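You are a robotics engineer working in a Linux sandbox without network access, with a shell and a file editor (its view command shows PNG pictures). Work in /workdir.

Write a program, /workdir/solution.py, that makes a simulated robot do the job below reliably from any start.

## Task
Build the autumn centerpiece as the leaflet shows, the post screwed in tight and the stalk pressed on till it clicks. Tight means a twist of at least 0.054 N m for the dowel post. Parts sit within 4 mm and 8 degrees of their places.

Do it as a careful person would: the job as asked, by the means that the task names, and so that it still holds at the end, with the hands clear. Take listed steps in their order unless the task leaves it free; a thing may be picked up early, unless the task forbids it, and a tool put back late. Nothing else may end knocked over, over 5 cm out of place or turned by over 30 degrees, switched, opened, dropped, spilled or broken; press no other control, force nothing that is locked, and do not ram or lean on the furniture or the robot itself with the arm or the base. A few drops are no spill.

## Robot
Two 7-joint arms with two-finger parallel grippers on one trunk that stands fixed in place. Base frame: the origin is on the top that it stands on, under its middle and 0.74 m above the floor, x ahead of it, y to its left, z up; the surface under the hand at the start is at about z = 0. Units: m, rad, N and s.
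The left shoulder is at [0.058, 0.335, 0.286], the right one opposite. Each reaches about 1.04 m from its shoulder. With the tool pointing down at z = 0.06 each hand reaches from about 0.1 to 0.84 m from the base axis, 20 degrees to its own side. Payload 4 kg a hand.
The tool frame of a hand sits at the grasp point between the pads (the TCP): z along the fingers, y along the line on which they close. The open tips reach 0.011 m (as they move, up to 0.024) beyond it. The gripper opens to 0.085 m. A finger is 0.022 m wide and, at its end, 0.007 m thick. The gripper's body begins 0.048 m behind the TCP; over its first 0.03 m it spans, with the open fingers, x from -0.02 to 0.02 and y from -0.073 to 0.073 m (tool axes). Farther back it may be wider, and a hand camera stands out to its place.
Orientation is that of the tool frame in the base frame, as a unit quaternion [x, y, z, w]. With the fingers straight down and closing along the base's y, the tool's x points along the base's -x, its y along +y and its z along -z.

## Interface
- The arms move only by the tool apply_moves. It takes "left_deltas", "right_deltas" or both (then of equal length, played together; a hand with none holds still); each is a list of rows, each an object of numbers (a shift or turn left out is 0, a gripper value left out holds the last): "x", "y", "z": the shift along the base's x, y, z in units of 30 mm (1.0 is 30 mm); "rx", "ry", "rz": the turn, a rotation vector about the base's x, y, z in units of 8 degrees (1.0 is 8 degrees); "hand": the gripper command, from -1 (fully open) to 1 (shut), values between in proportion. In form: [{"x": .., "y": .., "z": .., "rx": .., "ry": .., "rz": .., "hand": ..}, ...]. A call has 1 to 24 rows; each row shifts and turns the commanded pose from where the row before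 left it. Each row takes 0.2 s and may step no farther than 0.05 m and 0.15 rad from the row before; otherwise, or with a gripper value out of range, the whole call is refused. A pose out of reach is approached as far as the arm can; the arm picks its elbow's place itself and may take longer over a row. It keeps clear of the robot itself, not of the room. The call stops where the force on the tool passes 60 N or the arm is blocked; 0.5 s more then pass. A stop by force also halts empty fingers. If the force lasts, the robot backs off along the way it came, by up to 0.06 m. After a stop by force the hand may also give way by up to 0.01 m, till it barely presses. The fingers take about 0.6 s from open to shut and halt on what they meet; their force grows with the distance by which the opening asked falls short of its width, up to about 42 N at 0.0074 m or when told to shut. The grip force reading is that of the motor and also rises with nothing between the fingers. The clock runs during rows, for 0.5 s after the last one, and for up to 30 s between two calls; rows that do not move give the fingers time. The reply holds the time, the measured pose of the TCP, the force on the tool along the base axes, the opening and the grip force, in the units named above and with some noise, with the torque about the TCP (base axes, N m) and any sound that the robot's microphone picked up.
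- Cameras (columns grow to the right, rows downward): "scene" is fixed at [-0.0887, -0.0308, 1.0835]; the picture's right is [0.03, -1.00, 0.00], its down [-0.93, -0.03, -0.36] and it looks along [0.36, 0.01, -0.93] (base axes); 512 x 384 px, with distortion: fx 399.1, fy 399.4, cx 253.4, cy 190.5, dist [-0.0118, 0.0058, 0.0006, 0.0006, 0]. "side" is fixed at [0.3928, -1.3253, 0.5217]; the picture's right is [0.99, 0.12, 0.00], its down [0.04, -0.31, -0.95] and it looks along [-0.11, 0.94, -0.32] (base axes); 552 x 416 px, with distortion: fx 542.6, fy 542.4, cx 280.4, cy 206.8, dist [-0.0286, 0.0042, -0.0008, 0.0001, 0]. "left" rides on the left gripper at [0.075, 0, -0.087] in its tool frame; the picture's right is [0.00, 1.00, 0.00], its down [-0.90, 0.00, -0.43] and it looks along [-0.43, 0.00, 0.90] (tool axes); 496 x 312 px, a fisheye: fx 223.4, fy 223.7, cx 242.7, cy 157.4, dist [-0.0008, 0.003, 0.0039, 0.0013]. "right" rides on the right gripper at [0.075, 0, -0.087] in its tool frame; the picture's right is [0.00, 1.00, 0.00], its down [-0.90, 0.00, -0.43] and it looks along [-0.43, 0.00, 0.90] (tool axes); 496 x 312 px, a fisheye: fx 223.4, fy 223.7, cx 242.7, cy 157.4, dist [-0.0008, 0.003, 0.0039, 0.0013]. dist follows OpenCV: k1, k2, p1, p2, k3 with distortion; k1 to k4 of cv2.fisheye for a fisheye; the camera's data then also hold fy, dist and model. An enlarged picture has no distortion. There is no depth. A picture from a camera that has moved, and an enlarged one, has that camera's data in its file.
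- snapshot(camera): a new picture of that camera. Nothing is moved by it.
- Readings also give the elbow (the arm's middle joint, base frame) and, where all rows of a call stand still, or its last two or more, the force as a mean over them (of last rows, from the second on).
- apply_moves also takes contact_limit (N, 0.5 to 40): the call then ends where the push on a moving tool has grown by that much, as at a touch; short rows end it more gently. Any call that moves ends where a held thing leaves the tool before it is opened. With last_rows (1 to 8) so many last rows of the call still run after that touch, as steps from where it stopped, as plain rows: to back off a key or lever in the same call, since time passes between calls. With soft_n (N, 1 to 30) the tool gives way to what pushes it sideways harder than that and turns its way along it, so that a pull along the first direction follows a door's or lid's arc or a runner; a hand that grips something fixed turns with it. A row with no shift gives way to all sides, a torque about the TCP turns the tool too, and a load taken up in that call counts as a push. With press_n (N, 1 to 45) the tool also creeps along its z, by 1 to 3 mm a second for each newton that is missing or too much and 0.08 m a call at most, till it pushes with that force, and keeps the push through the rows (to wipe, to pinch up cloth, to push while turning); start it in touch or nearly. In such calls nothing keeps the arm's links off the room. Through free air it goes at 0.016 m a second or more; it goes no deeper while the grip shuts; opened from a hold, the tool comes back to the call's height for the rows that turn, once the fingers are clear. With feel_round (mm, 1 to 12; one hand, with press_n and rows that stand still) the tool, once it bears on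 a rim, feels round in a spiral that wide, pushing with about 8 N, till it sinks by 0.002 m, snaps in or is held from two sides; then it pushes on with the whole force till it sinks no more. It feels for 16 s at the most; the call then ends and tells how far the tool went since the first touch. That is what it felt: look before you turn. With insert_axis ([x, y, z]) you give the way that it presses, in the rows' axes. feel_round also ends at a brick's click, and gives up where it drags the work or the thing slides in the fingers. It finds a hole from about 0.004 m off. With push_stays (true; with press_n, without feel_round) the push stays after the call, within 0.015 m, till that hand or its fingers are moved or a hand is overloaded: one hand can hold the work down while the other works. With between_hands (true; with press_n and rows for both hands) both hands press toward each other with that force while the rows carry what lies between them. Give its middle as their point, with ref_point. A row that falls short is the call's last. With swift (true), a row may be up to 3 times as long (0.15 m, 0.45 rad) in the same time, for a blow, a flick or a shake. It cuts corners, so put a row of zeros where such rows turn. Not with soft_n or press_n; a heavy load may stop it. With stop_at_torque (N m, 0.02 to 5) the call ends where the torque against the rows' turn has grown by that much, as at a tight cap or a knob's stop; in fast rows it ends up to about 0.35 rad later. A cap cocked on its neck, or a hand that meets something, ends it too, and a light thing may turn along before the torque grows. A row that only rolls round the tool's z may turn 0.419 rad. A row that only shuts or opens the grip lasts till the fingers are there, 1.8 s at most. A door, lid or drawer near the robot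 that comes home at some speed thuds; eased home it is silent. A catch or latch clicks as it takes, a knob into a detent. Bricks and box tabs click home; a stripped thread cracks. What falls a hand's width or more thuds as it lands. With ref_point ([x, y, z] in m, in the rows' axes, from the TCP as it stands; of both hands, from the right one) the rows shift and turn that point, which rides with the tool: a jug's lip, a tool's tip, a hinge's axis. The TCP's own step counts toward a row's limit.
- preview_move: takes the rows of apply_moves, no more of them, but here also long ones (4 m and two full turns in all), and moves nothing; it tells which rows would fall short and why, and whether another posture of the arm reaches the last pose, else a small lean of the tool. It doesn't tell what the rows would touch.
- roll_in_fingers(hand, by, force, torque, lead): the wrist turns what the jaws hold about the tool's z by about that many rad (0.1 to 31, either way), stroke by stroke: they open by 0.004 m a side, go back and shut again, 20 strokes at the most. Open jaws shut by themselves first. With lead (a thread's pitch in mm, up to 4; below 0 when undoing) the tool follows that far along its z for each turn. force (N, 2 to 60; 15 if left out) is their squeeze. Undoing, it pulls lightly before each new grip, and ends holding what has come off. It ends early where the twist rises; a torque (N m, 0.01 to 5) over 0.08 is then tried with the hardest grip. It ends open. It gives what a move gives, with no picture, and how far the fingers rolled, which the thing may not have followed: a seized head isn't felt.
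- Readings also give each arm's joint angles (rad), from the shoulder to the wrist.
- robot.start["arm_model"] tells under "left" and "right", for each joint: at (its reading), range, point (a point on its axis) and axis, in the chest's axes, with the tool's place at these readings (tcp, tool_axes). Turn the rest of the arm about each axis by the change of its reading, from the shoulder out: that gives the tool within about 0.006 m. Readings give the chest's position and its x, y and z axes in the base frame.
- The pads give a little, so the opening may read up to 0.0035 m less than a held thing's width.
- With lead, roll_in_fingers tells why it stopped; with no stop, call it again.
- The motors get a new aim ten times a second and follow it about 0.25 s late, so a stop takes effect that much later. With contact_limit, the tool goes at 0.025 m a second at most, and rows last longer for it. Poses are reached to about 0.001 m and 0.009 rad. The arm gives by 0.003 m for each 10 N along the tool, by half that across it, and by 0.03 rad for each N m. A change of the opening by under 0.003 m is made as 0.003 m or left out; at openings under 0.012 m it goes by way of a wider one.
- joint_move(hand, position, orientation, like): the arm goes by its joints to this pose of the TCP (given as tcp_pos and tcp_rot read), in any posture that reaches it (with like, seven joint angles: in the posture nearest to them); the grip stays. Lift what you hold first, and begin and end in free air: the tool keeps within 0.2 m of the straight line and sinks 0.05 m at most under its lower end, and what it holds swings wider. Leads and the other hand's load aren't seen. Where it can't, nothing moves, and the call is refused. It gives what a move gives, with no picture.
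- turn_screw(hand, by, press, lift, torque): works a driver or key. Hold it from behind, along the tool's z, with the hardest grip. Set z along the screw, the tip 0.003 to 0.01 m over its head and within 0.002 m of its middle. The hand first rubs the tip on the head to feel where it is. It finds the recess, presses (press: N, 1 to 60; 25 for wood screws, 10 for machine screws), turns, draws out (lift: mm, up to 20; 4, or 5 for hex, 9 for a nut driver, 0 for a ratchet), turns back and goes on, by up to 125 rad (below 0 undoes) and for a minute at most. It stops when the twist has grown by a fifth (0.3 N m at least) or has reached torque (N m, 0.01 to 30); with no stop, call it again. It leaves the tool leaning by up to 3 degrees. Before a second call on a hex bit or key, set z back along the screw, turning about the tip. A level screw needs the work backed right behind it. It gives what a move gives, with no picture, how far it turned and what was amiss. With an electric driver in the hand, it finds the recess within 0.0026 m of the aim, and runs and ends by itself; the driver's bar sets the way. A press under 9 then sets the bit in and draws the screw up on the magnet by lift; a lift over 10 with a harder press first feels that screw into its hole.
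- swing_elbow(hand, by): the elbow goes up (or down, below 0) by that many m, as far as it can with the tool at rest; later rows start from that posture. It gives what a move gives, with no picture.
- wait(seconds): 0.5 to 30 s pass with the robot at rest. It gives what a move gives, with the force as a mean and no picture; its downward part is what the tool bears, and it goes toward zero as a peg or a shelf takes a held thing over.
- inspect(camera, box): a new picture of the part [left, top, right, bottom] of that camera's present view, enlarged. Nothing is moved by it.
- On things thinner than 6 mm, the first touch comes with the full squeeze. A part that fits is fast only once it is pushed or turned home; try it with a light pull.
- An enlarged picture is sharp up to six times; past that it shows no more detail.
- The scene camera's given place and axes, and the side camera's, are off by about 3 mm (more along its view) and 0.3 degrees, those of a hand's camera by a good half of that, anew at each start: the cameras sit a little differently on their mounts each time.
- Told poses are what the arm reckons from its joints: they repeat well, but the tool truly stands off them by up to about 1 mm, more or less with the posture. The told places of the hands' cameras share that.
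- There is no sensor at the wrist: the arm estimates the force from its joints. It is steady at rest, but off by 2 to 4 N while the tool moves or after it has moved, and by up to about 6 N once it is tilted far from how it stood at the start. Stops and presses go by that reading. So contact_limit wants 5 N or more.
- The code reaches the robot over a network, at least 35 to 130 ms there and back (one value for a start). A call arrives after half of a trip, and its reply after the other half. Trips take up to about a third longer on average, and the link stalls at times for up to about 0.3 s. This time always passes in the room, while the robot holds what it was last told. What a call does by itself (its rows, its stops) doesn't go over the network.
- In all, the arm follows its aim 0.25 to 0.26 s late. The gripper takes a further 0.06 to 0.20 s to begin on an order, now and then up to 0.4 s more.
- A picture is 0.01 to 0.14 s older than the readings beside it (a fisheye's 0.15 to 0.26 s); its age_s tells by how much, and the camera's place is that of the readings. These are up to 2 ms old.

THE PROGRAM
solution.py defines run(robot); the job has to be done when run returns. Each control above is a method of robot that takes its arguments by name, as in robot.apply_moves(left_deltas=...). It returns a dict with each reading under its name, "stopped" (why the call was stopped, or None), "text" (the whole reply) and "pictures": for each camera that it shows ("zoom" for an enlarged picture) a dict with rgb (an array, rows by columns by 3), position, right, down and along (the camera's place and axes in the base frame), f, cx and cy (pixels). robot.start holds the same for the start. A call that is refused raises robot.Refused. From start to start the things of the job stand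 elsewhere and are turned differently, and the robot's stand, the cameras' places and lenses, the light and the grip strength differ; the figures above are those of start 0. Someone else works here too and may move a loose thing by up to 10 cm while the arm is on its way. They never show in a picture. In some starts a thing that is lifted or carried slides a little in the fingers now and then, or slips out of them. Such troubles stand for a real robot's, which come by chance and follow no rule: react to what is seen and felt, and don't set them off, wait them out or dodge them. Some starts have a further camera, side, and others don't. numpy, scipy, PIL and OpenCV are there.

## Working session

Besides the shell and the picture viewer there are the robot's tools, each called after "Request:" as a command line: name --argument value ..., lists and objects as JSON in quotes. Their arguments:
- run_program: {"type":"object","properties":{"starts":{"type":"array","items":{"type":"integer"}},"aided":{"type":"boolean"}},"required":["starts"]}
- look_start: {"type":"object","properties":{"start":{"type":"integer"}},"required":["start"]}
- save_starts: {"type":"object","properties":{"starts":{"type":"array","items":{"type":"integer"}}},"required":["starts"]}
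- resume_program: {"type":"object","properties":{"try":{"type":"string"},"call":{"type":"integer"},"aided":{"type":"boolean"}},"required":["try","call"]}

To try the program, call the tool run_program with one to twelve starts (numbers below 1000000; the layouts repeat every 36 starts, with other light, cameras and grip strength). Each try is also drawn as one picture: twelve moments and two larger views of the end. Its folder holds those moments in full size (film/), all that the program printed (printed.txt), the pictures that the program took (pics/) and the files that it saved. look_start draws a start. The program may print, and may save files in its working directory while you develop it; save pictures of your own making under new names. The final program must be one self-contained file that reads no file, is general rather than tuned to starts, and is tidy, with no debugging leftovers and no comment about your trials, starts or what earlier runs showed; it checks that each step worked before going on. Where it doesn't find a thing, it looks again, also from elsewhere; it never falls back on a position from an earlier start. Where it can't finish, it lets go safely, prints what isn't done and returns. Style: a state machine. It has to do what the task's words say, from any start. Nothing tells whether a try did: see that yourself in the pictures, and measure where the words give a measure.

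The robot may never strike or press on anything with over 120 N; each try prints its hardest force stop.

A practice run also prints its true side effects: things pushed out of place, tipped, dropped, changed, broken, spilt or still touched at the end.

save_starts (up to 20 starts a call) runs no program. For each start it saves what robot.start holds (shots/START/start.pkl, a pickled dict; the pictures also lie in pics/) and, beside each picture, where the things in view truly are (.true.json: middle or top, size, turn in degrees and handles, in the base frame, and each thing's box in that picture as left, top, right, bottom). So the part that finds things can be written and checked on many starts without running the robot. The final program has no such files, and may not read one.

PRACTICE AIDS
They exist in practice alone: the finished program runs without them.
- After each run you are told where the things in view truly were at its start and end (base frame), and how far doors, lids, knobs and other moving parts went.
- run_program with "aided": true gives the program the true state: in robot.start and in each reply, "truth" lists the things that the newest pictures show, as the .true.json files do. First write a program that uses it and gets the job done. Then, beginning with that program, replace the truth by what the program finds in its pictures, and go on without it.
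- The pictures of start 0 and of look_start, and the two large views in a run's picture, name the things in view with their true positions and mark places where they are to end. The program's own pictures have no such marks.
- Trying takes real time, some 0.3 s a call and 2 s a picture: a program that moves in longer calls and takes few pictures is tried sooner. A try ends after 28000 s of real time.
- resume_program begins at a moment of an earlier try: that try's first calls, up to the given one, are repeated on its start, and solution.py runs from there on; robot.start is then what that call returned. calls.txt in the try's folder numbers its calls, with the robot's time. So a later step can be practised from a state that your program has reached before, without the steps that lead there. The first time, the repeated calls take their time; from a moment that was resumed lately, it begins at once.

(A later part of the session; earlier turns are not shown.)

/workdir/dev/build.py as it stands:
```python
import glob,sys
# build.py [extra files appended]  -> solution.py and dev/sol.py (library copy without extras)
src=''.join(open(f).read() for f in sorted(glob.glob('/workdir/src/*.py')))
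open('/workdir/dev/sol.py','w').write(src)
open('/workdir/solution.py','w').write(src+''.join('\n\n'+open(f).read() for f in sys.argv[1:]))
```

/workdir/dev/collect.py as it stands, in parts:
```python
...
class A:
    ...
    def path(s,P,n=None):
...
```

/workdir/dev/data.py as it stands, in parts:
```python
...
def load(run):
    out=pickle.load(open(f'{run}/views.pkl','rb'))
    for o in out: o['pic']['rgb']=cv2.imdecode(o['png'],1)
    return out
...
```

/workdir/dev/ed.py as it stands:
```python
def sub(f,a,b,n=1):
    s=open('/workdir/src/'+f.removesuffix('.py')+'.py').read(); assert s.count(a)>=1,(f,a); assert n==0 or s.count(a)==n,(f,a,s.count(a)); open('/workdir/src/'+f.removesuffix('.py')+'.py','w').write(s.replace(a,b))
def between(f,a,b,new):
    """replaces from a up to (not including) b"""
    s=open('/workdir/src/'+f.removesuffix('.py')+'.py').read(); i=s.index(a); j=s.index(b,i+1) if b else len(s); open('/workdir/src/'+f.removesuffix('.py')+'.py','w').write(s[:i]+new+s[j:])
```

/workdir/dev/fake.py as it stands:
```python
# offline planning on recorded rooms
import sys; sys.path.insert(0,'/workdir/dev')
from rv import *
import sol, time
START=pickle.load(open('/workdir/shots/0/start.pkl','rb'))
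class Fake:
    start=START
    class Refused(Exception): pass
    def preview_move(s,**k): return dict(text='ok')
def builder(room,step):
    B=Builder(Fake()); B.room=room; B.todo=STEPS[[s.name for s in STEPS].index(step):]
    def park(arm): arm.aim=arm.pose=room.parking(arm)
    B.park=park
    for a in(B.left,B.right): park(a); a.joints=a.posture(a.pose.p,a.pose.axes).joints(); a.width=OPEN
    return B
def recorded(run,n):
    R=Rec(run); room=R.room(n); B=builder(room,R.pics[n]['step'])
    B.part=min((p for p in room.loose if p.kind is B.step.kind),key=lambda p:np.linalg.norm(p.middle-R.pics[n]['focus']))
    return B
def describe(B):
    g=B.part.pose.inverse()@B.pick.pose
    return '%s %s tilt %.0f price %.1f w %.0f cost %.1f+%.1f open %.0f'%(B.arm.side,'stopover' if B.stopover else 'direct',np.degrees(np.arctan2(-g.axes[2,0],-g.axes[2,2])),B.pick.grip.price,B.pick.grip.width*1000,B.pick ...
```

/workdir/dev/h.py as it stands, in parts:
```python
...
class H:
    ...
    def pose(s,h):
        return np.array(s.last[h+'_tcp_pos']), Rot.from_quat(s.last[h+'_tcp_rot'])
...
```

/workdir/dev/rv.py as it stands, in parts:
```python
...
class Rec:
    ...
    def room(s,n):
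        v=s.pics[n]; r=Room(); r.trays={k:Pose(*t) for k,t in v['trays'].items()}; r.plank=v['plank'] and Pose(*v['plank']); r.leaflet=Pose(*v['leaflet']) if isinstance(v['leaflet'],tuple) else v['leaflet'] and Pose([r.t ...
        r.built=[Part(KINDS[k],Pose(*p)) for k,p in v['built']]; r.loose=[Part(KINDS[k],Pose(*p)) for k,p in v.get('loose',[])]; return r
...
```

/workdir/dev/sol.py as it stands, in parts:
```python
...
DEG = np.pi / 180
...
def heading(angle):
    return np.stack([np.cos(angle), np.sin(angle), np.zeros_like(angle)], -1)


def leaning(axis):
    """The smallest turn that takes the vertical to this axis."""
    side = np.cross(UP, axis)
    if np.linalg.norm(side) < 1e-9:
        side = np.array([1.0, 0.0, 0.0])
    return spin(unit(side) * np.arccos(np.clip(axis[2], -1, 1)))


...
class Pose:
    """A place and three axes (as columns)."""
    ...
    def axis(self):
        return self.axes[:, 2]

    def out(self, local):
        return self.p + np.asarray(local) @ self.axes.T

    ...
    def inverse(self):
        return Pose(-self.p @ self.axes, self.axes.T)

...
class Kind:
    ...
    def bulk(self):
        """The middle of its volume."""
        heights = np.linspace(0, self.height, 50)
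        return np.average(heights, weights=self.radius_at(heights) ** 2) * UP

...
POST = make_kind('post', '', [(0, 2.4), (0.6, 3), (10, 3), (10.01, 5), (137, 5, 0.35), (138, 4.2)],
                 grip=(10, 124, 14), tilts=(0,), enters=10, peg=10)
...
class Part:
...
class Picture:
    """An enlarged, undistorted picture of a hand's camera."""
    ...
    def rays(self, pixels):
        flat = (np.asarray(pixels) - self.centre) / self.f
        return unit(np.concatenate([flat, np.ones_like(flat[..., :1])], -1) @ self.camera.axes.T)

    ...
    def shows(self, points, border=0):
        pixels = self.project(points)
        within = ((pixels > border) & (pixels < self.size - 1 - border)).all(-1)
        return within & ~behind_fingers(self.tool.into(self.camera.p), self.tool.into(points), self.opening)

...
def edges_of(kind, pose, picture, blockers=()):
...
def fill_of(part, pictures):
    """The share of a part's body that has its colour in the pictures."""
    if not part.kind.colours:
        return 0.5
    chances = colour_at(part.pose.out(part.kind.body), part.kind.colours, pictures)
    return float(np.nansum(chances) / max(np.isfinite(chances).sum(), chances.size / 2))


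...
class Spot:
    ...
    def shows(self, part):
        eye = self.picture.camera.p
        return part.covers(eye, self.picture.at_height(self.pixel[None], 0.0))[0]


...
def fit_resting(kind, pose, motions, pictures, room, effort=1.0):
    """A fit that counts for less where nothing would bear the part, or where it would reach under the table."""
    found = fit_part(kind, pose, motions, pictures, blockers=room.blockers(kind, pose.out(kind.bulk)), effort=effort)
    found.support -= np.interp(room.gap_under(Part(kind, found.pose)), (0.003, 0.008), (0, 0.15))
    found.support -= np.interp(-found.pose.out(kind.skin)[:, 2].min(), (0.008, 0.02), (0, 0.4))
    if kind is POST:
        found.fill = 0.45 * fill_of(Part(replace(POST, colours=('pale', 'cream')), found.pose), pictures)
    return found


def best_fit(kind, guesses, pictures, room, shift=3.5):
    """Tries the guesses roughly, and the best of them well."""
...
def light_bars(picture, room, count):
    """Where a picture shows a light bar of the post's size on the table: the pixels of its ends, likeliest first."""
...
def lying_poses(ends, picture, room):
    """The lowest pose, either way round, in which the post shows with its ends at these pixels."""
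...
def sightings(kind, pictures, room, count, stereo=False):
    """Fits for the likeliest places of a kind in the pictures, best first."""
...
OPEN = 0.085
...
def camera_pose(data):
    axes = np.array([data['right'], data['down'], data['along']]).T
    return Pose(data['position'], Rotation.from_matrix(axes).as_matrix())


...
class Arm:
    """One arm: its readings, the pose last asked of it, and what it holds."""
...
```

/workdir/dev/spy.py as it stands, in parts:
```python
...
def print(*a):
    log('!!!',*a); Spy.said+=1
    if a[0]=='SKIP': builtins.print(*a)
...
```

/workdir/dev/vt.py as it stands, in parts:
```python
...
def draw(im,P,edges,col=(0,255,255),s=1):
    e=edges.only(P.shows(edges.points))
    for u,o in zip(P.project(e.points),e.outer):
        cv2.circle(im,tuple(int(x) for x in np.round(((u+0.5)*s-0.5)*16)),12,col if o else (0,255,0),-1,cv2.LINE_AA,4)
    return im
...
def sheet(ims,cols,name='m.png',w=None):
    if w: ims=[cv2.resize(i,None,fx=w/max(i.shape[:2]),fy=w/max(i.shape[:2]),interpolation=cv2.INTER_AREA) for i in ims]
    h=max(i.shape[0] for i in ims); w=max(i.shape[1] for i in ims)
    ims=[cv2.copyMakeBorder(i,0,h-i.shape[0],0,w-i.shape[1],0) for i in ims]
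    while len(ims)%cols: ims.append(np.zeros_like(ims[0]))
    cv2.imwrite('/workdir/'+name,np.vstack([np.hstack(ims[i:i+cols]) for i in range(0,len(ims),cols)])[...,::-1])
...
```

View /workdir/m.png

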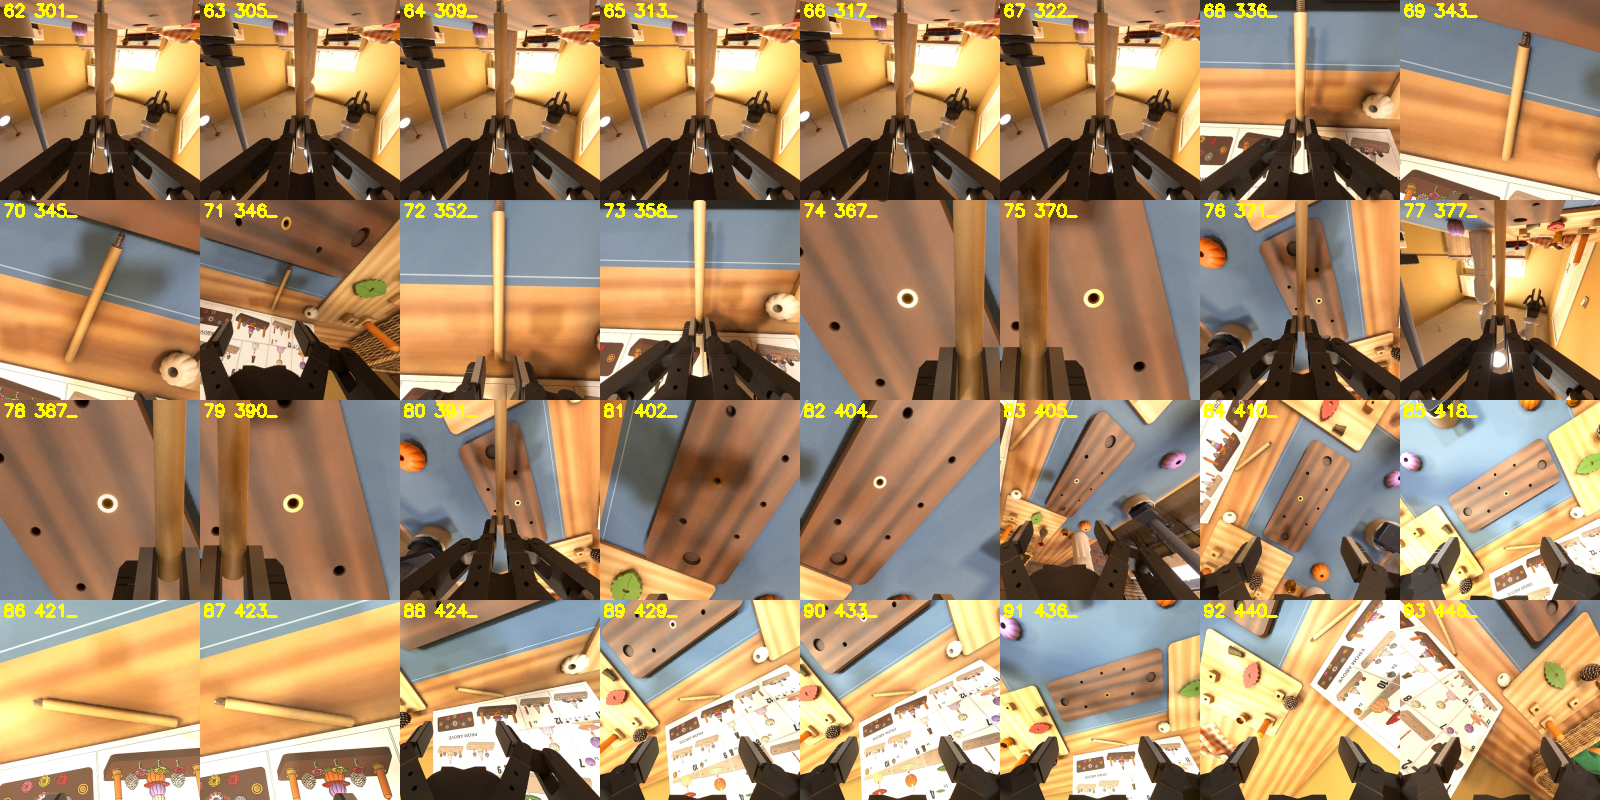

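```bash
cd /workdir; cat src/c_vision.py
```

```text
# ---------------------------------------------------------------- pictures

def behind_fingers(eye, points, opening):
    """Whether the gripper is in the line of sight to these points. All in the tool frame."""
    y, z = opening / 2, fingertip(opening)
    way = np.where(abs(points - eye) < 1e-9, 1e-9, points - eye)
    boxes = [((-0.02, -0.075, -0.2), (0.02, 0.075, -0.0515))]
    for side in (1, -1):
        boxes += [((-0.0115, side * (y + 0.0004), z - 0.04), (0.0115, side * (y + 0.013), z + 0.0005)),
                  ((-0.02, side * (0.9 * y + 0.003), -0.06), (0.02, side * (y + 0.03), z - 0.036))]
    hidden = np.zeros(way.shape[:-1], bool)
    for corner, opposite in boxes:
        first, second = (corner - eye) / way, (opposite - eye) / way
        enter, leave = np.minimum(first, second).max(-1), np.maximum(first, second).min(-1)
        hidden |= (enter < leave) & (enter < 1) & (leave > 0)
    return hidden


class Picture:
    """An enlarged, undistorted picture of a hand's camera."""

    def __init__(self, data, camera, tool, opening, focus, load=None, cast=0.0):
        self.camera, self.tool, self.opening, self.focus, self.load = camera, tool, opening, focus, load
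        self.f, self.centre = data['f'], np.array([data['cx'], data['cy']])
        self.size = np.array(data['rgb'].shape[1::-1])
        red, green, blue = cv2.split(np.log(cv2.GaussianBlur(data['rgb'].astype(np.float32), (0, 0), 0.8) + 8))
        self.tones = np.dstack([2.2 * (red - green), 1.5 * (blue - green), green])
        self.cast, self.shares = cast, None

    def recast(self, cast):
        self.cast, self.shares = cast, None

    def project(self, points):
        local = self.camera.into(points)
        return self.f * local[..., :2] / np.maximum(local[..., 2:], 0.01) + self.centre

    def rays(self, pixels):
        flat = (np.asarray(pixels) - self.centre) / self.f
        return unit(np.concatenate([flat, np.ones_like(flat[..., :1])], -1) @ self.camera.axes.T)

    def at_height(self, pixels, z):
        rays = self.rays(pixels)
        return self.camera.p + rays * (z - self.camera.p[2]) / np.minimum(rays[..., 2:], -0.02)

    def scale(self, points):
        """Pixels to the metre there."""
        return self.f / np.maximum(self.camera.into(points)[..., 2], 0.01)

    def shows(self, points, border=0):
        pixels = self.project(points)
        within = ((pixels > border) & (pixels < self.size - 1 - border)).all(-1)
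        return within & ~behind_fingers(self.tool.into(self.camera.p), self.tool.into(points), self.opening)

    def looks(self):
        """At half size: warmth, tint, lightness and roughness, less the camera's cast."""
        redness, blueness, green = cv2.split(self.tones / np.float32([2.2, 1.5, 1]))
        light = green + redness / 2
        zoom = 1000 / self.scale(self.focus)
        coarse = cv2.resize(cv2.GaussianBlur(light, (0, 0), 0.4 / zoom), None, fx=zoom, fy=zoom)
        rough = cv2.GaussianBlur(np.sqrt(np.maximum(cv2.cornerMinEigenVal(coarse, 7), 0)), (0, 0), 1.0)
        maps = 0.55 * redness - 0.83 * blueness, 0.83 * redness + 0.55 * blueness, light, np.log(rough + 0.01)
        return np.dstack([cv2.resize(one, self.size // 2, interpolation=cv2.INTER_AREA) for one in maps]) - self.cast

    def colour(self, names):
        """For each pixel, the chance that it has one of these colours."""
        if self.shares is None:
            self.shares = colour_shares(self.looks().astype(np.float32))
            self.shares['glare'] = cv2.resize(np.clip((self.tones[..., 2] - 5.53) / 0.03, 0, 1), self.size // 2)
        return cv2.resize(np.minimum(sum(self.shares[name] for name in names), 1), self.size)


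def sample(image, pixels):
    pixels = np.asarray(pixels, np.float32)
    return cv2.remap(image, pixels[..., 0], pixels[..., 1], cv2.INTER_LINEAR, borderMode=cv2.BORDER_REPLICATE)


def colour_at(points, colours, pictures):
    """The chance that the points have one of the colours; not a number where no picture shows them."""
    points = points.reshape(-1, *points.shape[-2:])
    seen = np.array([picture.shows(points) for picture in pictures])
    values = np.array([sample(picture.colour(colours), picture.project(points)) for picture in pictures])
    return (values * seen).sum(0) / np.where(seen.any(0), seen.sum(0), np.nan)


# ---------------------------------------------------------------- the edges that a thing should show

DARKER, GREENER = np.array([0, 0, -2.0]), np.array([-1.8, -2.2, 0])


@dataclass
class Edges:
    points: np.ndarray
    along: np.ndarray       # direction of the edge
    outward: np.ndarray     # away from the thing's own colour
    slack: np.ndarray       # how far the real edge may stray
    outer: np.ndarray       # whether it borders on the background
    hint: np.ndarray        # how the tones inside it differ from those outside, where that is known

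    def only(self, keep):
        return Edges(*(values[keep] for values in vars(self).values()))


def make_edges(points, along, outward, slack, outer, hint=0.0):
    along, outward, hint = (np.broadcast_to(vector, points.shape) for vector in (along, outward, hint))
    return Edges(points, along, outward, np.broadcast_to(slack, len(points)), np.broadcast_to(outer, len(points)), hint)


def joined(pieces):
    return Edges(*(np.concatenate(values) for values in zip(*(vars(piece).values() for piece in pieces))))


def circle(centre, radius, spacing, slack, outer, hint=0.0):
    out = heading(np.linspace(0, 2 * np.pi, max(10, int(2 * np.pi * radius / spacing)), endpoint=False))
    return make_edges(centre + radius * out, np.cross(UP, out), out, slack, outer, hint)


def rim_edges(kind, eye, spacing):
    """The rims of the holes in the face that is turned to the eye."""
    pieces = []
    for x, y, z, radius in kind.rims:
        face, sign = (kind.height, 1) if z > kind.height / 2 else (0.0, -1)
        if sign * (eye[2] - face) > 0.15 * np.linalg.norm(eye - [x, y, face]):
            dark = radius < 0.007 < kind.height
            rim = circle([x, y, z], radius, min(spacing, 0.0012), 0.0002, False, DARKER * dark)
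            crossing = rim.points + (eye - rim.points) * ((face - z) / (eye[2] - z))
            pieces.append(rim.only(np.linalg.norm(crossing[:, :2] - [x, y], axis=1) < radius + abs(face - z) + 1e-6))
    return pieces


def flat_edges(kind, eye, spacing):
    corners = np.vstack([kind.outline, kind.outline[:1]])
    run = np.r_[0, np.cumsum(np.linalg.norm(np.diff(corners, axis=0), axis=1))]
    stops = np.arange(spacing / 2, run[-1], spacing)

    def walk(by):
        return np.stack([np.interp(by % run[-1], run, corners[:, i]) for i in (0, 1)] + [0 * by], -1)
    foot, along = walk(stops), unit(walk(stops + 0.001) - walk(stops - 0.001))
    outward = np.cross(along, UP)
    side_seen = ((eye - foot) * outward).sum(1) > 0
    near, far = (foot + kind.height * UP, foot) if eye[2] > kind.height / 2 else (foot, foot + kind.height * UP)
    return [make_edges(near, along, outward, kind.profile[0, 2], ~side_seen),
            make_edges(far, along, outward, kind.profile[0, 2], True).only(side_seen)]


def turned_edges(kind, eye, spacing):
    """Where the surface of a turned part bends away from the eye, as far as the part doesn't hide it."""
    z, r, slack = kind.profile.T
    dz, dr = np.diff(np.r_[0, z, z[-1]]), np.diff(np.r_[0, r, 0])
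    faces = unit(np.c_[dz, -dr])                        # their normals: away from the axis, along it
    reach, azimuth = max(np.hypot(eye[0], eye[1]), 1e-6), np.arctan2(eye[1], eye[0])
    pieces = []
    for i in range(len(z)):
        step = min(spacing, kind.peg / 20) if z[i] <= kind.peg > 0 else spacing
        if faces[i, 0] * faces[i + 1, 1] > faces[i, 1] * faces[i + 1, 0]:
            ring = circle([0, 0, z[i]], r[i], step, slack[i], True)
            normals = [ring.outward * face[0] + UP * face[1] for face in faces[i:i + 2]]
            seen = [((eye - ring.points) * normal).sum(1) > 0 for normal in normals]
            sight = unit(eye - ring.points)
            normal = normals[0] + normals[1]
            ring.outward = normal - sight * (normal * sight).sum(1, keepdims=True)
            ring.outer = seen[0] != seen[1]
            crease = faces[i] @ faces[i + 1] < 0.8 and r[i] > 0.0035 and slack[i] < 0.0003
            pieces.append(ring.only(ring.outer | (seen[0] & crease)))
        if i and faces[i, 0] > 0.05:
            cosine = (r[i] - faces[i, 1] / faces[i, 0] * (eye[2] - z[i])) / reach
            count = int(round(np.hypot(dz[i], dr[i]) * reach / np.linalg.norm(eye - z[i] * UP) / step))
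            share = ((np.arange(count) + 0.5) / max(count, 1))[:, None]
            for side in (1, -1) if abs(cosine) < 1 else ():
                out = heading(np.array(azimuth + side * np.arccos(cosine)))
                flank = dr[i] * out + dz[i] * UP
                pieces.append(make_edges(r[i - 1] * out + z[i - 1] * UP + share * flank, unit(flank),
                                         faces[i, 0] * out + faces[i, 1] * UP, max(slack[i - 1], slack[i]), True))
    edges = joined(pieces)
    steps = np.geomspace(0.0008, 2 * kind.size, 28)
    line = edges.points[:, None] + np.r_[steps, -steps][:, None] * unit(eye - edges.points)[:, None]
    inside = np.hypot(line[..., 0], line[..., 1]) < kind.radius_at(line[..., 2]) - 0.0002
    on_peg = (edges.points[:, 2] <= kind.peg) & (kind.peg > 0)
    edges.outer = edges.outer & ~inside[:, len(steps):].any(1)
    edges.hint = np.outer(edges.outer & on_peg, GREENER * (kind in DAHLIAS))
    edges.outer &= ~on_peg
    edges = edges.only(~inside[:, :len(steps)].any(1) & (edges.outer | (edges.slack < 0.0005)))
    stem_end = edges.only(edges.hint.any(1) & (edges.points[:, 2] < 0.001))     # it tells most about the lean
    return [edges] + 4 * [stem_end]


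def edges_of(kind, pose, picture, blockers=()):
    eye = pose.into(picture.camera.p)
    spacing = max(3 / picture.scale(pose.p), min(kind.size, 0.05) / 22)
    edges = joined((flat_edges if kind.flat else turned_edges)(kind, eye, spacing) + rim_edges(kind, eye, spacing))
    edges.points, edges.along, edges.outward = pose.out(edges.points), *([edges.along, edges.outward] @ pose.axes.T)
    edges = edges.only(picture.shows(edges.points, 3))
    for blocker in [*blockers, picture.load] if picture.load and picture.load.kind is not kind else blockers:
        edges = edges.only(~blocker.covers(picture.camera.p, edges.points))
    return edges


# ---------------------------------------------------------------- fitting poses to pictures

CHANCE_REWARD = 0.35    # what a line earns on a busy picture by luck


def freedom(shift=(0, 0, 0), turn=(0, 0, 0), axes=np.eye(3)):
    """The motions that a fit may make: columns of (shift, turn) along the given axes, as large as they are likely."""
    sizes = np.r_[np.multiply(shift, MM), np.multiply(turn, DEG)]
    return (np.kron(np.eye(2), axes) * sizes)[:, sizes > 0]


def moved(pose, pivot, motion):
    turn = spin(motion[3:])
    return Pose(pivot + motion[:3] + turn @ (pose.p - pivot), turn @ pose.axes)


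class Probes:
    """Short lines across the expected edges, with what the picture shows along each of them."""

    def __init__(self, picture, edges, colours, pivot, motions, doubt):
        pixels = picture.project(edges.points)

        def flow(shift):
            return (picture.project(edges.points + 1e-4 * shift) - pixels) / 1e-4
        along = unit(flow(edges.along))
        across = along[:, ::-1] * [1, -1]
        across *= np.where((flow(edges.outward) * across).sum(1) < 0, -1, 1)[:, None]
        self.scale, self.outer, self.count = picture.scale(edges.points), edges.outer, len(pixels)
        self.slack = np.hypot(edges.slack * self.scale, 0.8)
        gains = [(flow(motion[:3] + np.cross(motion[3:], edges.points - pivot)) * across).sum(1)
                 for motion in motions.T]
        self.gains = np.stack(gains + [0.6 * edges.slack * self.scale * edges.outer], -1)   # the last: its size
        if self.count == 0:
            return
        self.half = int(min(90, (3 * np.linalg.norm(self.gains @ doubt, axis=1) + 3 * self.slack).max() + 8))
        lines = pixels[:, None] + np.arange(-self.half, self.half + 1)[:, None] * across[:, None]
        tones = sum(sample(picture.tones, lines + side * along[:, None]) for side in (-1.5, 0, 1.5)) / 3
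        step = np.linalg.norm(ndimage.correlate1d(tones, [-0.5, -0.5, 0, 0.5, 0.5], axis=1, mode='nearest'), axis=2)
        crest = (step / (ndimage.maximum_filter1d(step, 7, axis=1) + 1e-6)) ** 8
        crest /= np.maximum(ndimage.uniform_filter1d(crest, 5, axis=1) * 5, 1)
        self.edge = crest * step ** 2 / (step ** 2 + 0.1 ** 2)
        self.contrast = np.tanh(self.fall((tones * edges.hint[:, None]).sum(2)))
        if colours:
            self.contrast += self.fall(sample(picture.colour(colours), lines)) * edges.outer[:, None]
        foreseen = edges.outer & bool(colours) | edges.hint.any(1)
        self.edge *= np.where(foreseen[:, None], 0.75 + 0.25 * self.contrast, 1)

    def fall(self, values):
        """By how much the values along each line are higher just inside than just outside."""
        span = int(max(3, 0.0025 * np.median(self.scale)))
        total = np.pad(np.cumsum(values, 1), ((0, 0), (span, span)), mode='edge')
        fall = (2 * total[:, span:-span] - total[:, :-2 * span] - total[:, 2 * span:]) / span
        fall[:, :span] = fall[:, -span:] = 0
        return fall

    def table(self, blur):
        """The reward for each line at each offset, for edges that may be off by this many pixels."""
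        width = np.hypot(self.slack, blur)[:, None]
        length = self.edge.shape[1]
        spread = np.exp(-2 * (np.pi * width * np.fft.rfftfreq(length + 40)) ** 2)
        near = np.fft.irfft(np.fft.rfft(self.edge, length + 40) * spread, length + 40)[:, :length] * width * 2.5
        return np.tanh(1.3 * near) + 0.6 * np.maximum(self.contrast, -0.3)

    def rewards(self, table, trials):
        """(trial, line): the reward after each trial motion."""
        offsets = np.clip(trials @ self.gains.T + self.half, 0, 2 * self.half - 1e-3)
        first = offsets.astype(int)
        share, first = offsets - first, first + np.arange(self.count) * table.shape[1]
        return table.take(first) * (1 - share) + table.take(first + 1) * share


@dataclass
class Fit:
    pose: Pose
    support: float      # how well the pictures show the expected edges, about 0 to 1
    weakest: float      # the same for the picture that shows them worst
    fill: float = 0.0   # the share of it that has the expected colour

    @property
    def score(self):
        return self.support + 0.6 * self.fill


def fit(edges_for, colours, pose, pivot, motions, pictures, effort=1.0):
    """The pose near the given one whose edges the pictures show best, by a narrowing random search."""
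    random = np.random.default_rng(0)
    count, trials = motions.shape[1] + 1, int(400 * effort)
    state, doubt = np.zeros(count), np.eye(count)
    for narrowest in (0.25, 0.06, 0.0) if effort >= 1 else (0.2, 0.0):
        now, base = moved(pose, pivot, motions @ state[:-1]), np.r_[state[:-1], 0]
        probes = [Probes(picture, edges_for(now, picture), colours, pivot + motions[:3] @ state[:-1], motions, doubt)
                  for picture in pictures]
        probes = [probe for probe in probes if probe.count >= 8]
        if not probes:
            return Fit(pose, 0.0, 0.0)
        for round_number in range(5):
            tried = state + random.standard_normal((trials, count)) @ doubt.T
            tried[0] = state
            worth = -0.5 * (tried ** 2).sum(1)
            for probe in probes:
                table = probe.table(0.35 * np.linalg.norm(probe.gains @ doubt, axis=1))
                worth += probe.rewards(table, tried - base).sum(1) * min(0.5, 70 / probe.count)
            best = tried[np.argsort(-worth)[:trials // 12]]
            if narrowest == 0 and round_number == 4:
                best = best[:8]
            state = best[:len(best) // 2].mean(0)
            scatter = (best - state).T @ (best - state) / len(best)
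            doubt = np.linalg.cholesky(0.8 * scatter + 0.2 * doubt @ doubt.T * 0.5 + 1e-8 * np.eye(count))
        doubt = np.linalg.cholesky(doubt @ doubt.T + narrowest ** 2 * np.eye(count))
    rewards = [probe.rewards(probe.table(0.0), (state - base)[None]) for probe in probes]
    gains = np.array([(reward - CHANCE_REWARD).sum() for reward in rewards])
    lines = np.array([max(probe.outer.sum(), 0.6 * probe.count) for probe in probes])
    return Fit(moved(pose, pivot, motions @ state[:-1]), CHANCE_REWARD + gains.sum() / lines.sum(),
               CHANCE_REWARD + (gains / lines).min())


def fit_part(kind, pose, motions, pictures, pivot=None, blockers=(), effort=1.0):
    pivot = pose.out(kind.bulk) if pivot is None else pivot
    found = fit(lambda now, picture: edges_of(kind, now, picture, blockers), kind.colours, pose, pivot, motions,
                pictures, effort)
    found.fill = fill_of(Part(kind, found.pose), pictures)
    return found


def fill_of(part, pictures):
    """The share of a part's body that has its colour in the pictures."""
    if not part.kind.colours:
        return 0.5
    chances = colour_at(part.pose.out(part.kind.body), part.kind.colours, pictures)
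    return float(np.nansum(chances) / max(np.isfinite(chances).sum(), chances.size / 2))
```

```bash
cd /workdir/dev; cat ../runs/035_start33/pics/421_*.json; echo; cat > plain.py <<'E'
# pictures of a plain run as Picture objects
from fake import *
import json,glob
def plain(run,n,focus,side,cast,opening=OPEN):
    F=sorted(f for f in glob.glob('/workdir/runs/'+run+'/pics/*.png') if not os.path.basename(f).startswith('000'))
    d=json.load(open(F[n][:-4]+'.json')); d['rgb']=cv2.imread(F[n])[...,::-1].copy()
    cam=camera_pose(d); mount=Arm(Fake(),side).mount
    P=Picture(d,cam,cam@mount.inverse(),opening,np.array(focus),None,cast); P.raw=d['rgb']; P.n=n; return P
E
cat > t57.py <<'E'
from plain import *
R=Rec('036_start33'); room=R.room(16); room.loose=[p for p in room.loose if p.kind is not POST]
ims=[]
for ns in ((86,87),):
  for side in ('left',):
    cast=R[16].cast
    V=[plain('035_start33',n,[0.478,-0.005,0.005],side,cast) for n in ns]
    print(V[0].camera.p*1000,room.leaflet.p*1000)
    for P in V:
        bars=light_bars(P,room,3); print(P.n,[b.round() for b in bars])
        for b in bars:
            for g in lying_poses(b,P,room):
                f=best_fit(POST,[g],V,room,5); print('  guess',(g.out(POST.bulk)*1000).round(),g.axis.round(2),'-> %.2f(%.2f)+%.2f'%(f.support,f.weakest,f.fill),(f.pose.out(POST.bulk)*1000).round(),f.pose.axis.round(2))
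    S=sightings(POST,V,room,2,True); print([(round(f.score,2),round(f.weakest,2)) for f in S])
    for s in (1,-1):
        ax=s*heading(np.array(155*DEG)); g=Pose(np.array([0.478,-0.005,0.005])-ax*POST.bulk[2],leaning(ax))
        f=best_fit(POST,[g],V,room,5); print('truth guess -> %.2f(%.2f)+%.2f'%(f.support,f.weakest,f.fill),(f.pose.out(POST.bulk)*1000).round(),f.pose.axis.round(2))
        for P in V:
            im=P.raw.copy(); draw(im,P,edges_of(POST,f.pose,P)); ims.append(im)
sheet(ims,4,w=400)
E
python3 t57.py
```

```text
{"position": [0.3677, 0.075, 0.2178], "right": [0.2609, 0.9653, 0.0092], "down": [0.7339, -0.2045, 0.6478], "along": [0.6272, -0.1622, -0.7618], "f": 626.7, "cx": 397.6, "cy": 391.4, "age_s": 0.164}
[367.7  75.  217.8] [511.86  48.93   0.  ]
86 [array([[ 92., 259.],
       [447., 305.]]), array([[105., 144.],
       [514.,  21.]]), array([[135., 229.],
       [507., 127.]])]
  guess [477.  -2.   5.] [-0.41 -0.91 -0.  ] -> 0.60(0.64)+0.22 [479.   1.   2.] [-0.45 -0.89  0.04]
  guess [477.  -2.   5.] [ 0.41  0.91 -0.  ] -> 0.72(0.72)+0.24 [477.  -2.   4.] [0.41 0.91 0.04]
  guess [413.  32.   5.] [ 0. -1.  0.] -> 0.56(0.75)+0.01 [404.  37.  -3.] [-0.   -1.    0.01]
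  guess [413.  32.   5.] [0. 1. 0.] -> 0.40(0.68)+0.01 [404.  26.  -5.] [ 0.01  1.   -0.04]
  guess [443.  26.   5.] [-0. -1.  0.] -> -0.00(0.11)+0.26 [440.  24.   6.] [ 0.02 -0.99  0.14]
  guess [443.  26.   5.] [0. 1. 0.] -> 0.13(0.13)+0.26 [442.  26.   6.] [-0.12  0.99  0.05]
87 [array([[ 38., 258.],
       [381., 304.]]), array([[ 33., 157.],
       [462.,  36.]]), array([[ 83., 230.],
       [482., 127.]])]
  guess [476.  -5.   5.] [-0.41 -0.91 -0.  ] -> 0.64(0.61)+0.22 [477.  -2.   4.] [-0.44 -0.9   0.03]
  guess [476.  -5.   5.] [0.41 0.91 0.  ] -> 0.72(0.75)+0.24 [478.  -3.   1.] [0.42 0.91 0.01]
  guess [412.  12.   5.] [ 0. -1.  0.] -> 0.48(0.63)+0.01 [404.  12.  -3.] [-0. -1.  0.]
  guess [412.  12.   5.] [0. 1. 0.] -> 0.48(0.70)+0.01 [404.  11.  -3.] [ 0.01  1.   -0.04]
  guess [442.  21.   5.] [-0. -1.  0.] -> 0.09(0.13)+0.26 [441.  22.   5.] [ 0.04 -1.    0.08]
  guess [442.  21.   5.] [0. 1. 0.] -> 0.16(0.14)+0.26 [441.  20.   7.] [-0.11  0.99  0.07]
[(np.float64(0.86), np.float64(0.72)), (np.float64(0.86), np.float64(0.75))]
truth guess -> -0.04(0.02)+0.13 [476. -11.   8.] [-0.92  0.37 -0.15]
truth guess -> -0.19(-0.04)+0.14 [479.  -6.   5.] [ 0.96 -0.24  0.12]
```

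View /workdir/m.png

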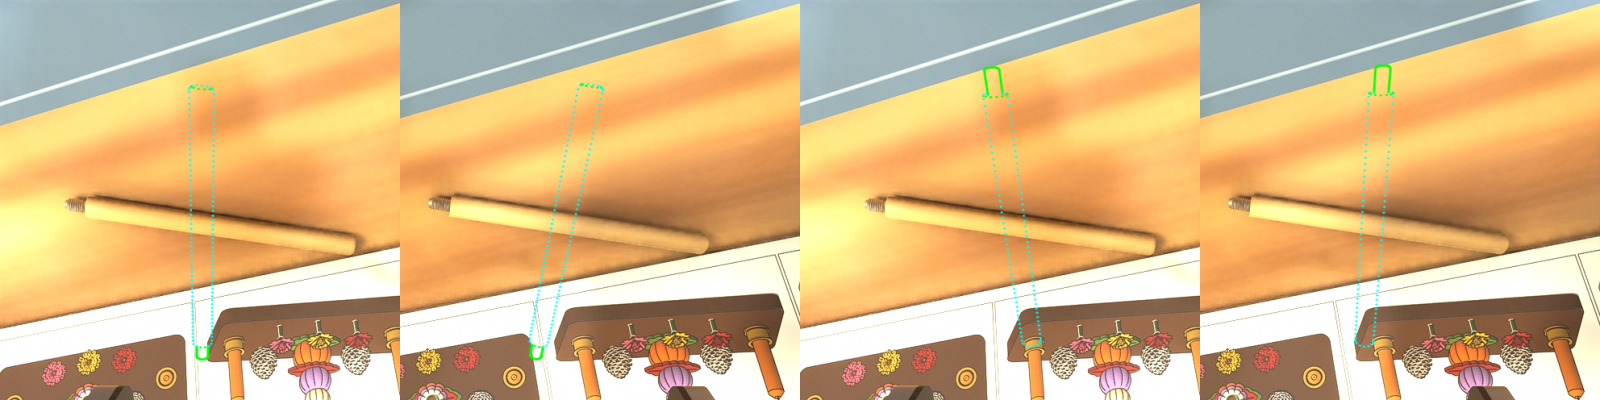

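```bash
cd /workdir/dev; cat > t57.py <<'E'
from plain import *
R=Rec('036_start33'); room=R.room(16); room.loose=[p for p in room.loose if p.kind is not POST]
casts={R[n].v['side']:R[n].cast for n in range(16,40)}
T=np.array([0.478,-0.005,0.005])
V=[plain('035_start33',n,T,'right',casts['right']) for n in (86,87)]
for g in lying_poses(light_bars(V[0],room,1)[0],V[0],room):
    f=best_fit(POST,[g],V,room,5); print('close %.2f(%.2f)+%.2f = %.2f'%(f.support,f.weakest,f.fill,f.score),(f.pose.out(POST.bulk)*1000).round(),f.pose.axis.round(2))
for n in (84,85,89,90,91,92,93,94,95,96):
    P=plain('035_start33',n,T,'right',casts['right']); c=P.camera; ray=P.rays(P.size/2); P.focus=c.p+ray*(0.02-c.p[2])/ray[2]
    fits=[best_fit(POST,[g],[P],room,5) for b in light_bars(P,room,3) for g in lying_poses(b,P,room)]
    print(n,P.shows(T),['%s%.2f+%.2f=%.2f'%('*'*int(np.linalg.norm(f.pose.out(POST.bulk)-T)<0.02),f.support,f.fill,f.score) for f in fits],flush=True)
E
python3 t57.py; python3 - <<'E'
from ed import *
sub('d2_find',"found.fill = 0.45 * fill_of(Part(replace(POST, colours=('pale', 'cream')), found.pose), pictures)","found.fill = 0.45 * np.sqrt(fill_of(Part(replace(POST, colours=('pale', 'cream')), found.pose), pictures))")
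E
cd ..; python3 dev/build.py; cd dev; python3 t57.py
```

```text
close 0.60(0.64)+0.19 = 0.72 [479.   1.   2.] [-0.45 -0.89  0.04]
close 0.72(0.72)+0.17 = 0.82 [477.  -2.   4.] [0.41 0.91 0.04]
84 True ['*0.08+0.02=0.09', '*0.32+0.02=0.33', '0.43+0.30=0.61', '0.41+0.22=0.54', '0.33+0.33=0.53', '0.46+0.33=0.66']
85 True ['*0.61+0.36=0.83', '*0.65+0.35=0.86', '0.18+0.16=0.28', '0.34+0.25=0.49', '0.34+0.34=0.54', '0.39+0.32=0.58']
89 True ['*0.37+0.25=0.52', '*0.60+0.23=0.74', '0.26+0.30=0.44', '0.46+0.25=0.61', '0.17+0.08=0.22', '0.39+0.08=0.44']
90 True ['*0.16+0.26=0.31', '*0.54+0.24=0.68', '-0.11+0.00=-0.11', '0.39+0.00=0.39', '0.20+0.00=0.20', '0.12+0.01=0.13']
91 True ['*0.75+0.30=0.92', '*0.66+0.29=0.83', '0.43+0.24=0.57', '0.55+0.22=0.68', '0.27+0.22=0.40', '0.15+0.15=0.24']
92 True ['*0.50+0.27=0.66', '*0.53+0.29=0.71', '0.45+0.33=0.64', '0.26+0.31=0.45', '0.18+0.00=0.18', '0.41+0.00=0.41']
93 True ['*0.09+0.11=0.16', '*0.43+0.09=0.49', '0.00+0.00=0.00', '0.47+0.00=0.47', '0.46+0.00=0.46', '0.13+0.00=0.13']
94 True ['*0.50+0.30=0.68', '*0.57+0.32=0.76', '0.41+0.29=0.58', '0.24+0.29=0.41', '0.23+0.40=0.47', '0.28+0.39=0.52']
95 True ['*0.53+0.11=0.60', '*0.52+0.08=0.57', '0.35+0.00=0.35', '0.47+0.00=0.47', '0.44+0.00=0.44', '0.53+0.00=0.53']
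96 False ['0.35+0.00=0.35', '0.35+0.00=0.35', '0.29+0.18=0.40', '0.33+0.17=0.43', '0.26+0.00=0.26', '0.56+0.00=0.56']
close 0.60(0.64)+0.29 = 0.78 [479.   1.   2.] [-0.45 -0.89  0.04]
close 0.72(0.72)+0.28 = 0.88 [477.  -2.   4.] [0.41 0.91 0.04]
84 True ['*0.08+0.10=0.14', '*0.32+0.09=0.38', '0.43+0.37=0.65', '0.41+0.31=0.60', '0.33+0.39=0.56', '0.46+0.38=0.69']
85 True ['*0.61+0.40=0.85', '*0.65+0.40=0.88', '0.18+0.27=0.34', '0.34+0.33=0.54', '0.34+0.39=0.57', '0.39+0.38=0.62']
89 True ['*0.37+0.33=0.57', '*0.60+0.32=0.79', '0.26+0.37=0.48', '0.46+0.33=0.66', '0.17+0.19=0.28', '0.39+0.19=0.50']
90 True ['*0.16+0.34=0.36', '*0.54+0.33=0.74', '-0.11+0.00=-0.11', '0.39+0.00=0.39', '0.20+0.03=0.22', '0.12+0.05=0.15']
91 True ['*0.75+0.36=0.97', '*0.66+0.36=0.87', '0.43+0.33=0.62', '0.55+0.31=0.74', '0.27+0.32=0.46', '0.15+0.26=0.30']
92 True ['*0.50+0.35=0.71', '*0.53+0.36=0.75', '0.45+0.38=0.68', '0.26+0.37=0.49', '0.18+0.00=0.18', '0.41+0.00=0.41']
93 True ['*0.09+0.22=0.22', '*0.43+0.20=0.55', '0.00+0.01=0.01', '0.47+0.00=0.47', '0.46+0.01=0.46', '0.13+0.01=0.14']
94 True ['*0.50+0.37=0.72', '*0.57+0.38=0.80', '0.41+0.36=0.63', '0.24+0.36=0.46', '0.23+0.42=0.49', '0.28+0.42=0.53']
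95 True ['*0.53+0.22=0.66', '*0.52+0.19=0.64', '0.35+0.01=0.36', '0.47+0.01=0.48', '0.44+0.00=0.45', '0.53+0.00=0.53']
96 False ['0.35+0.00=0.35', '0.35+0.00=0.35', '0.29+0.29=0.46', '0.33+0.28=0.49', '0.26+0.00=0.27', '0.56+0.00=0.56']
```

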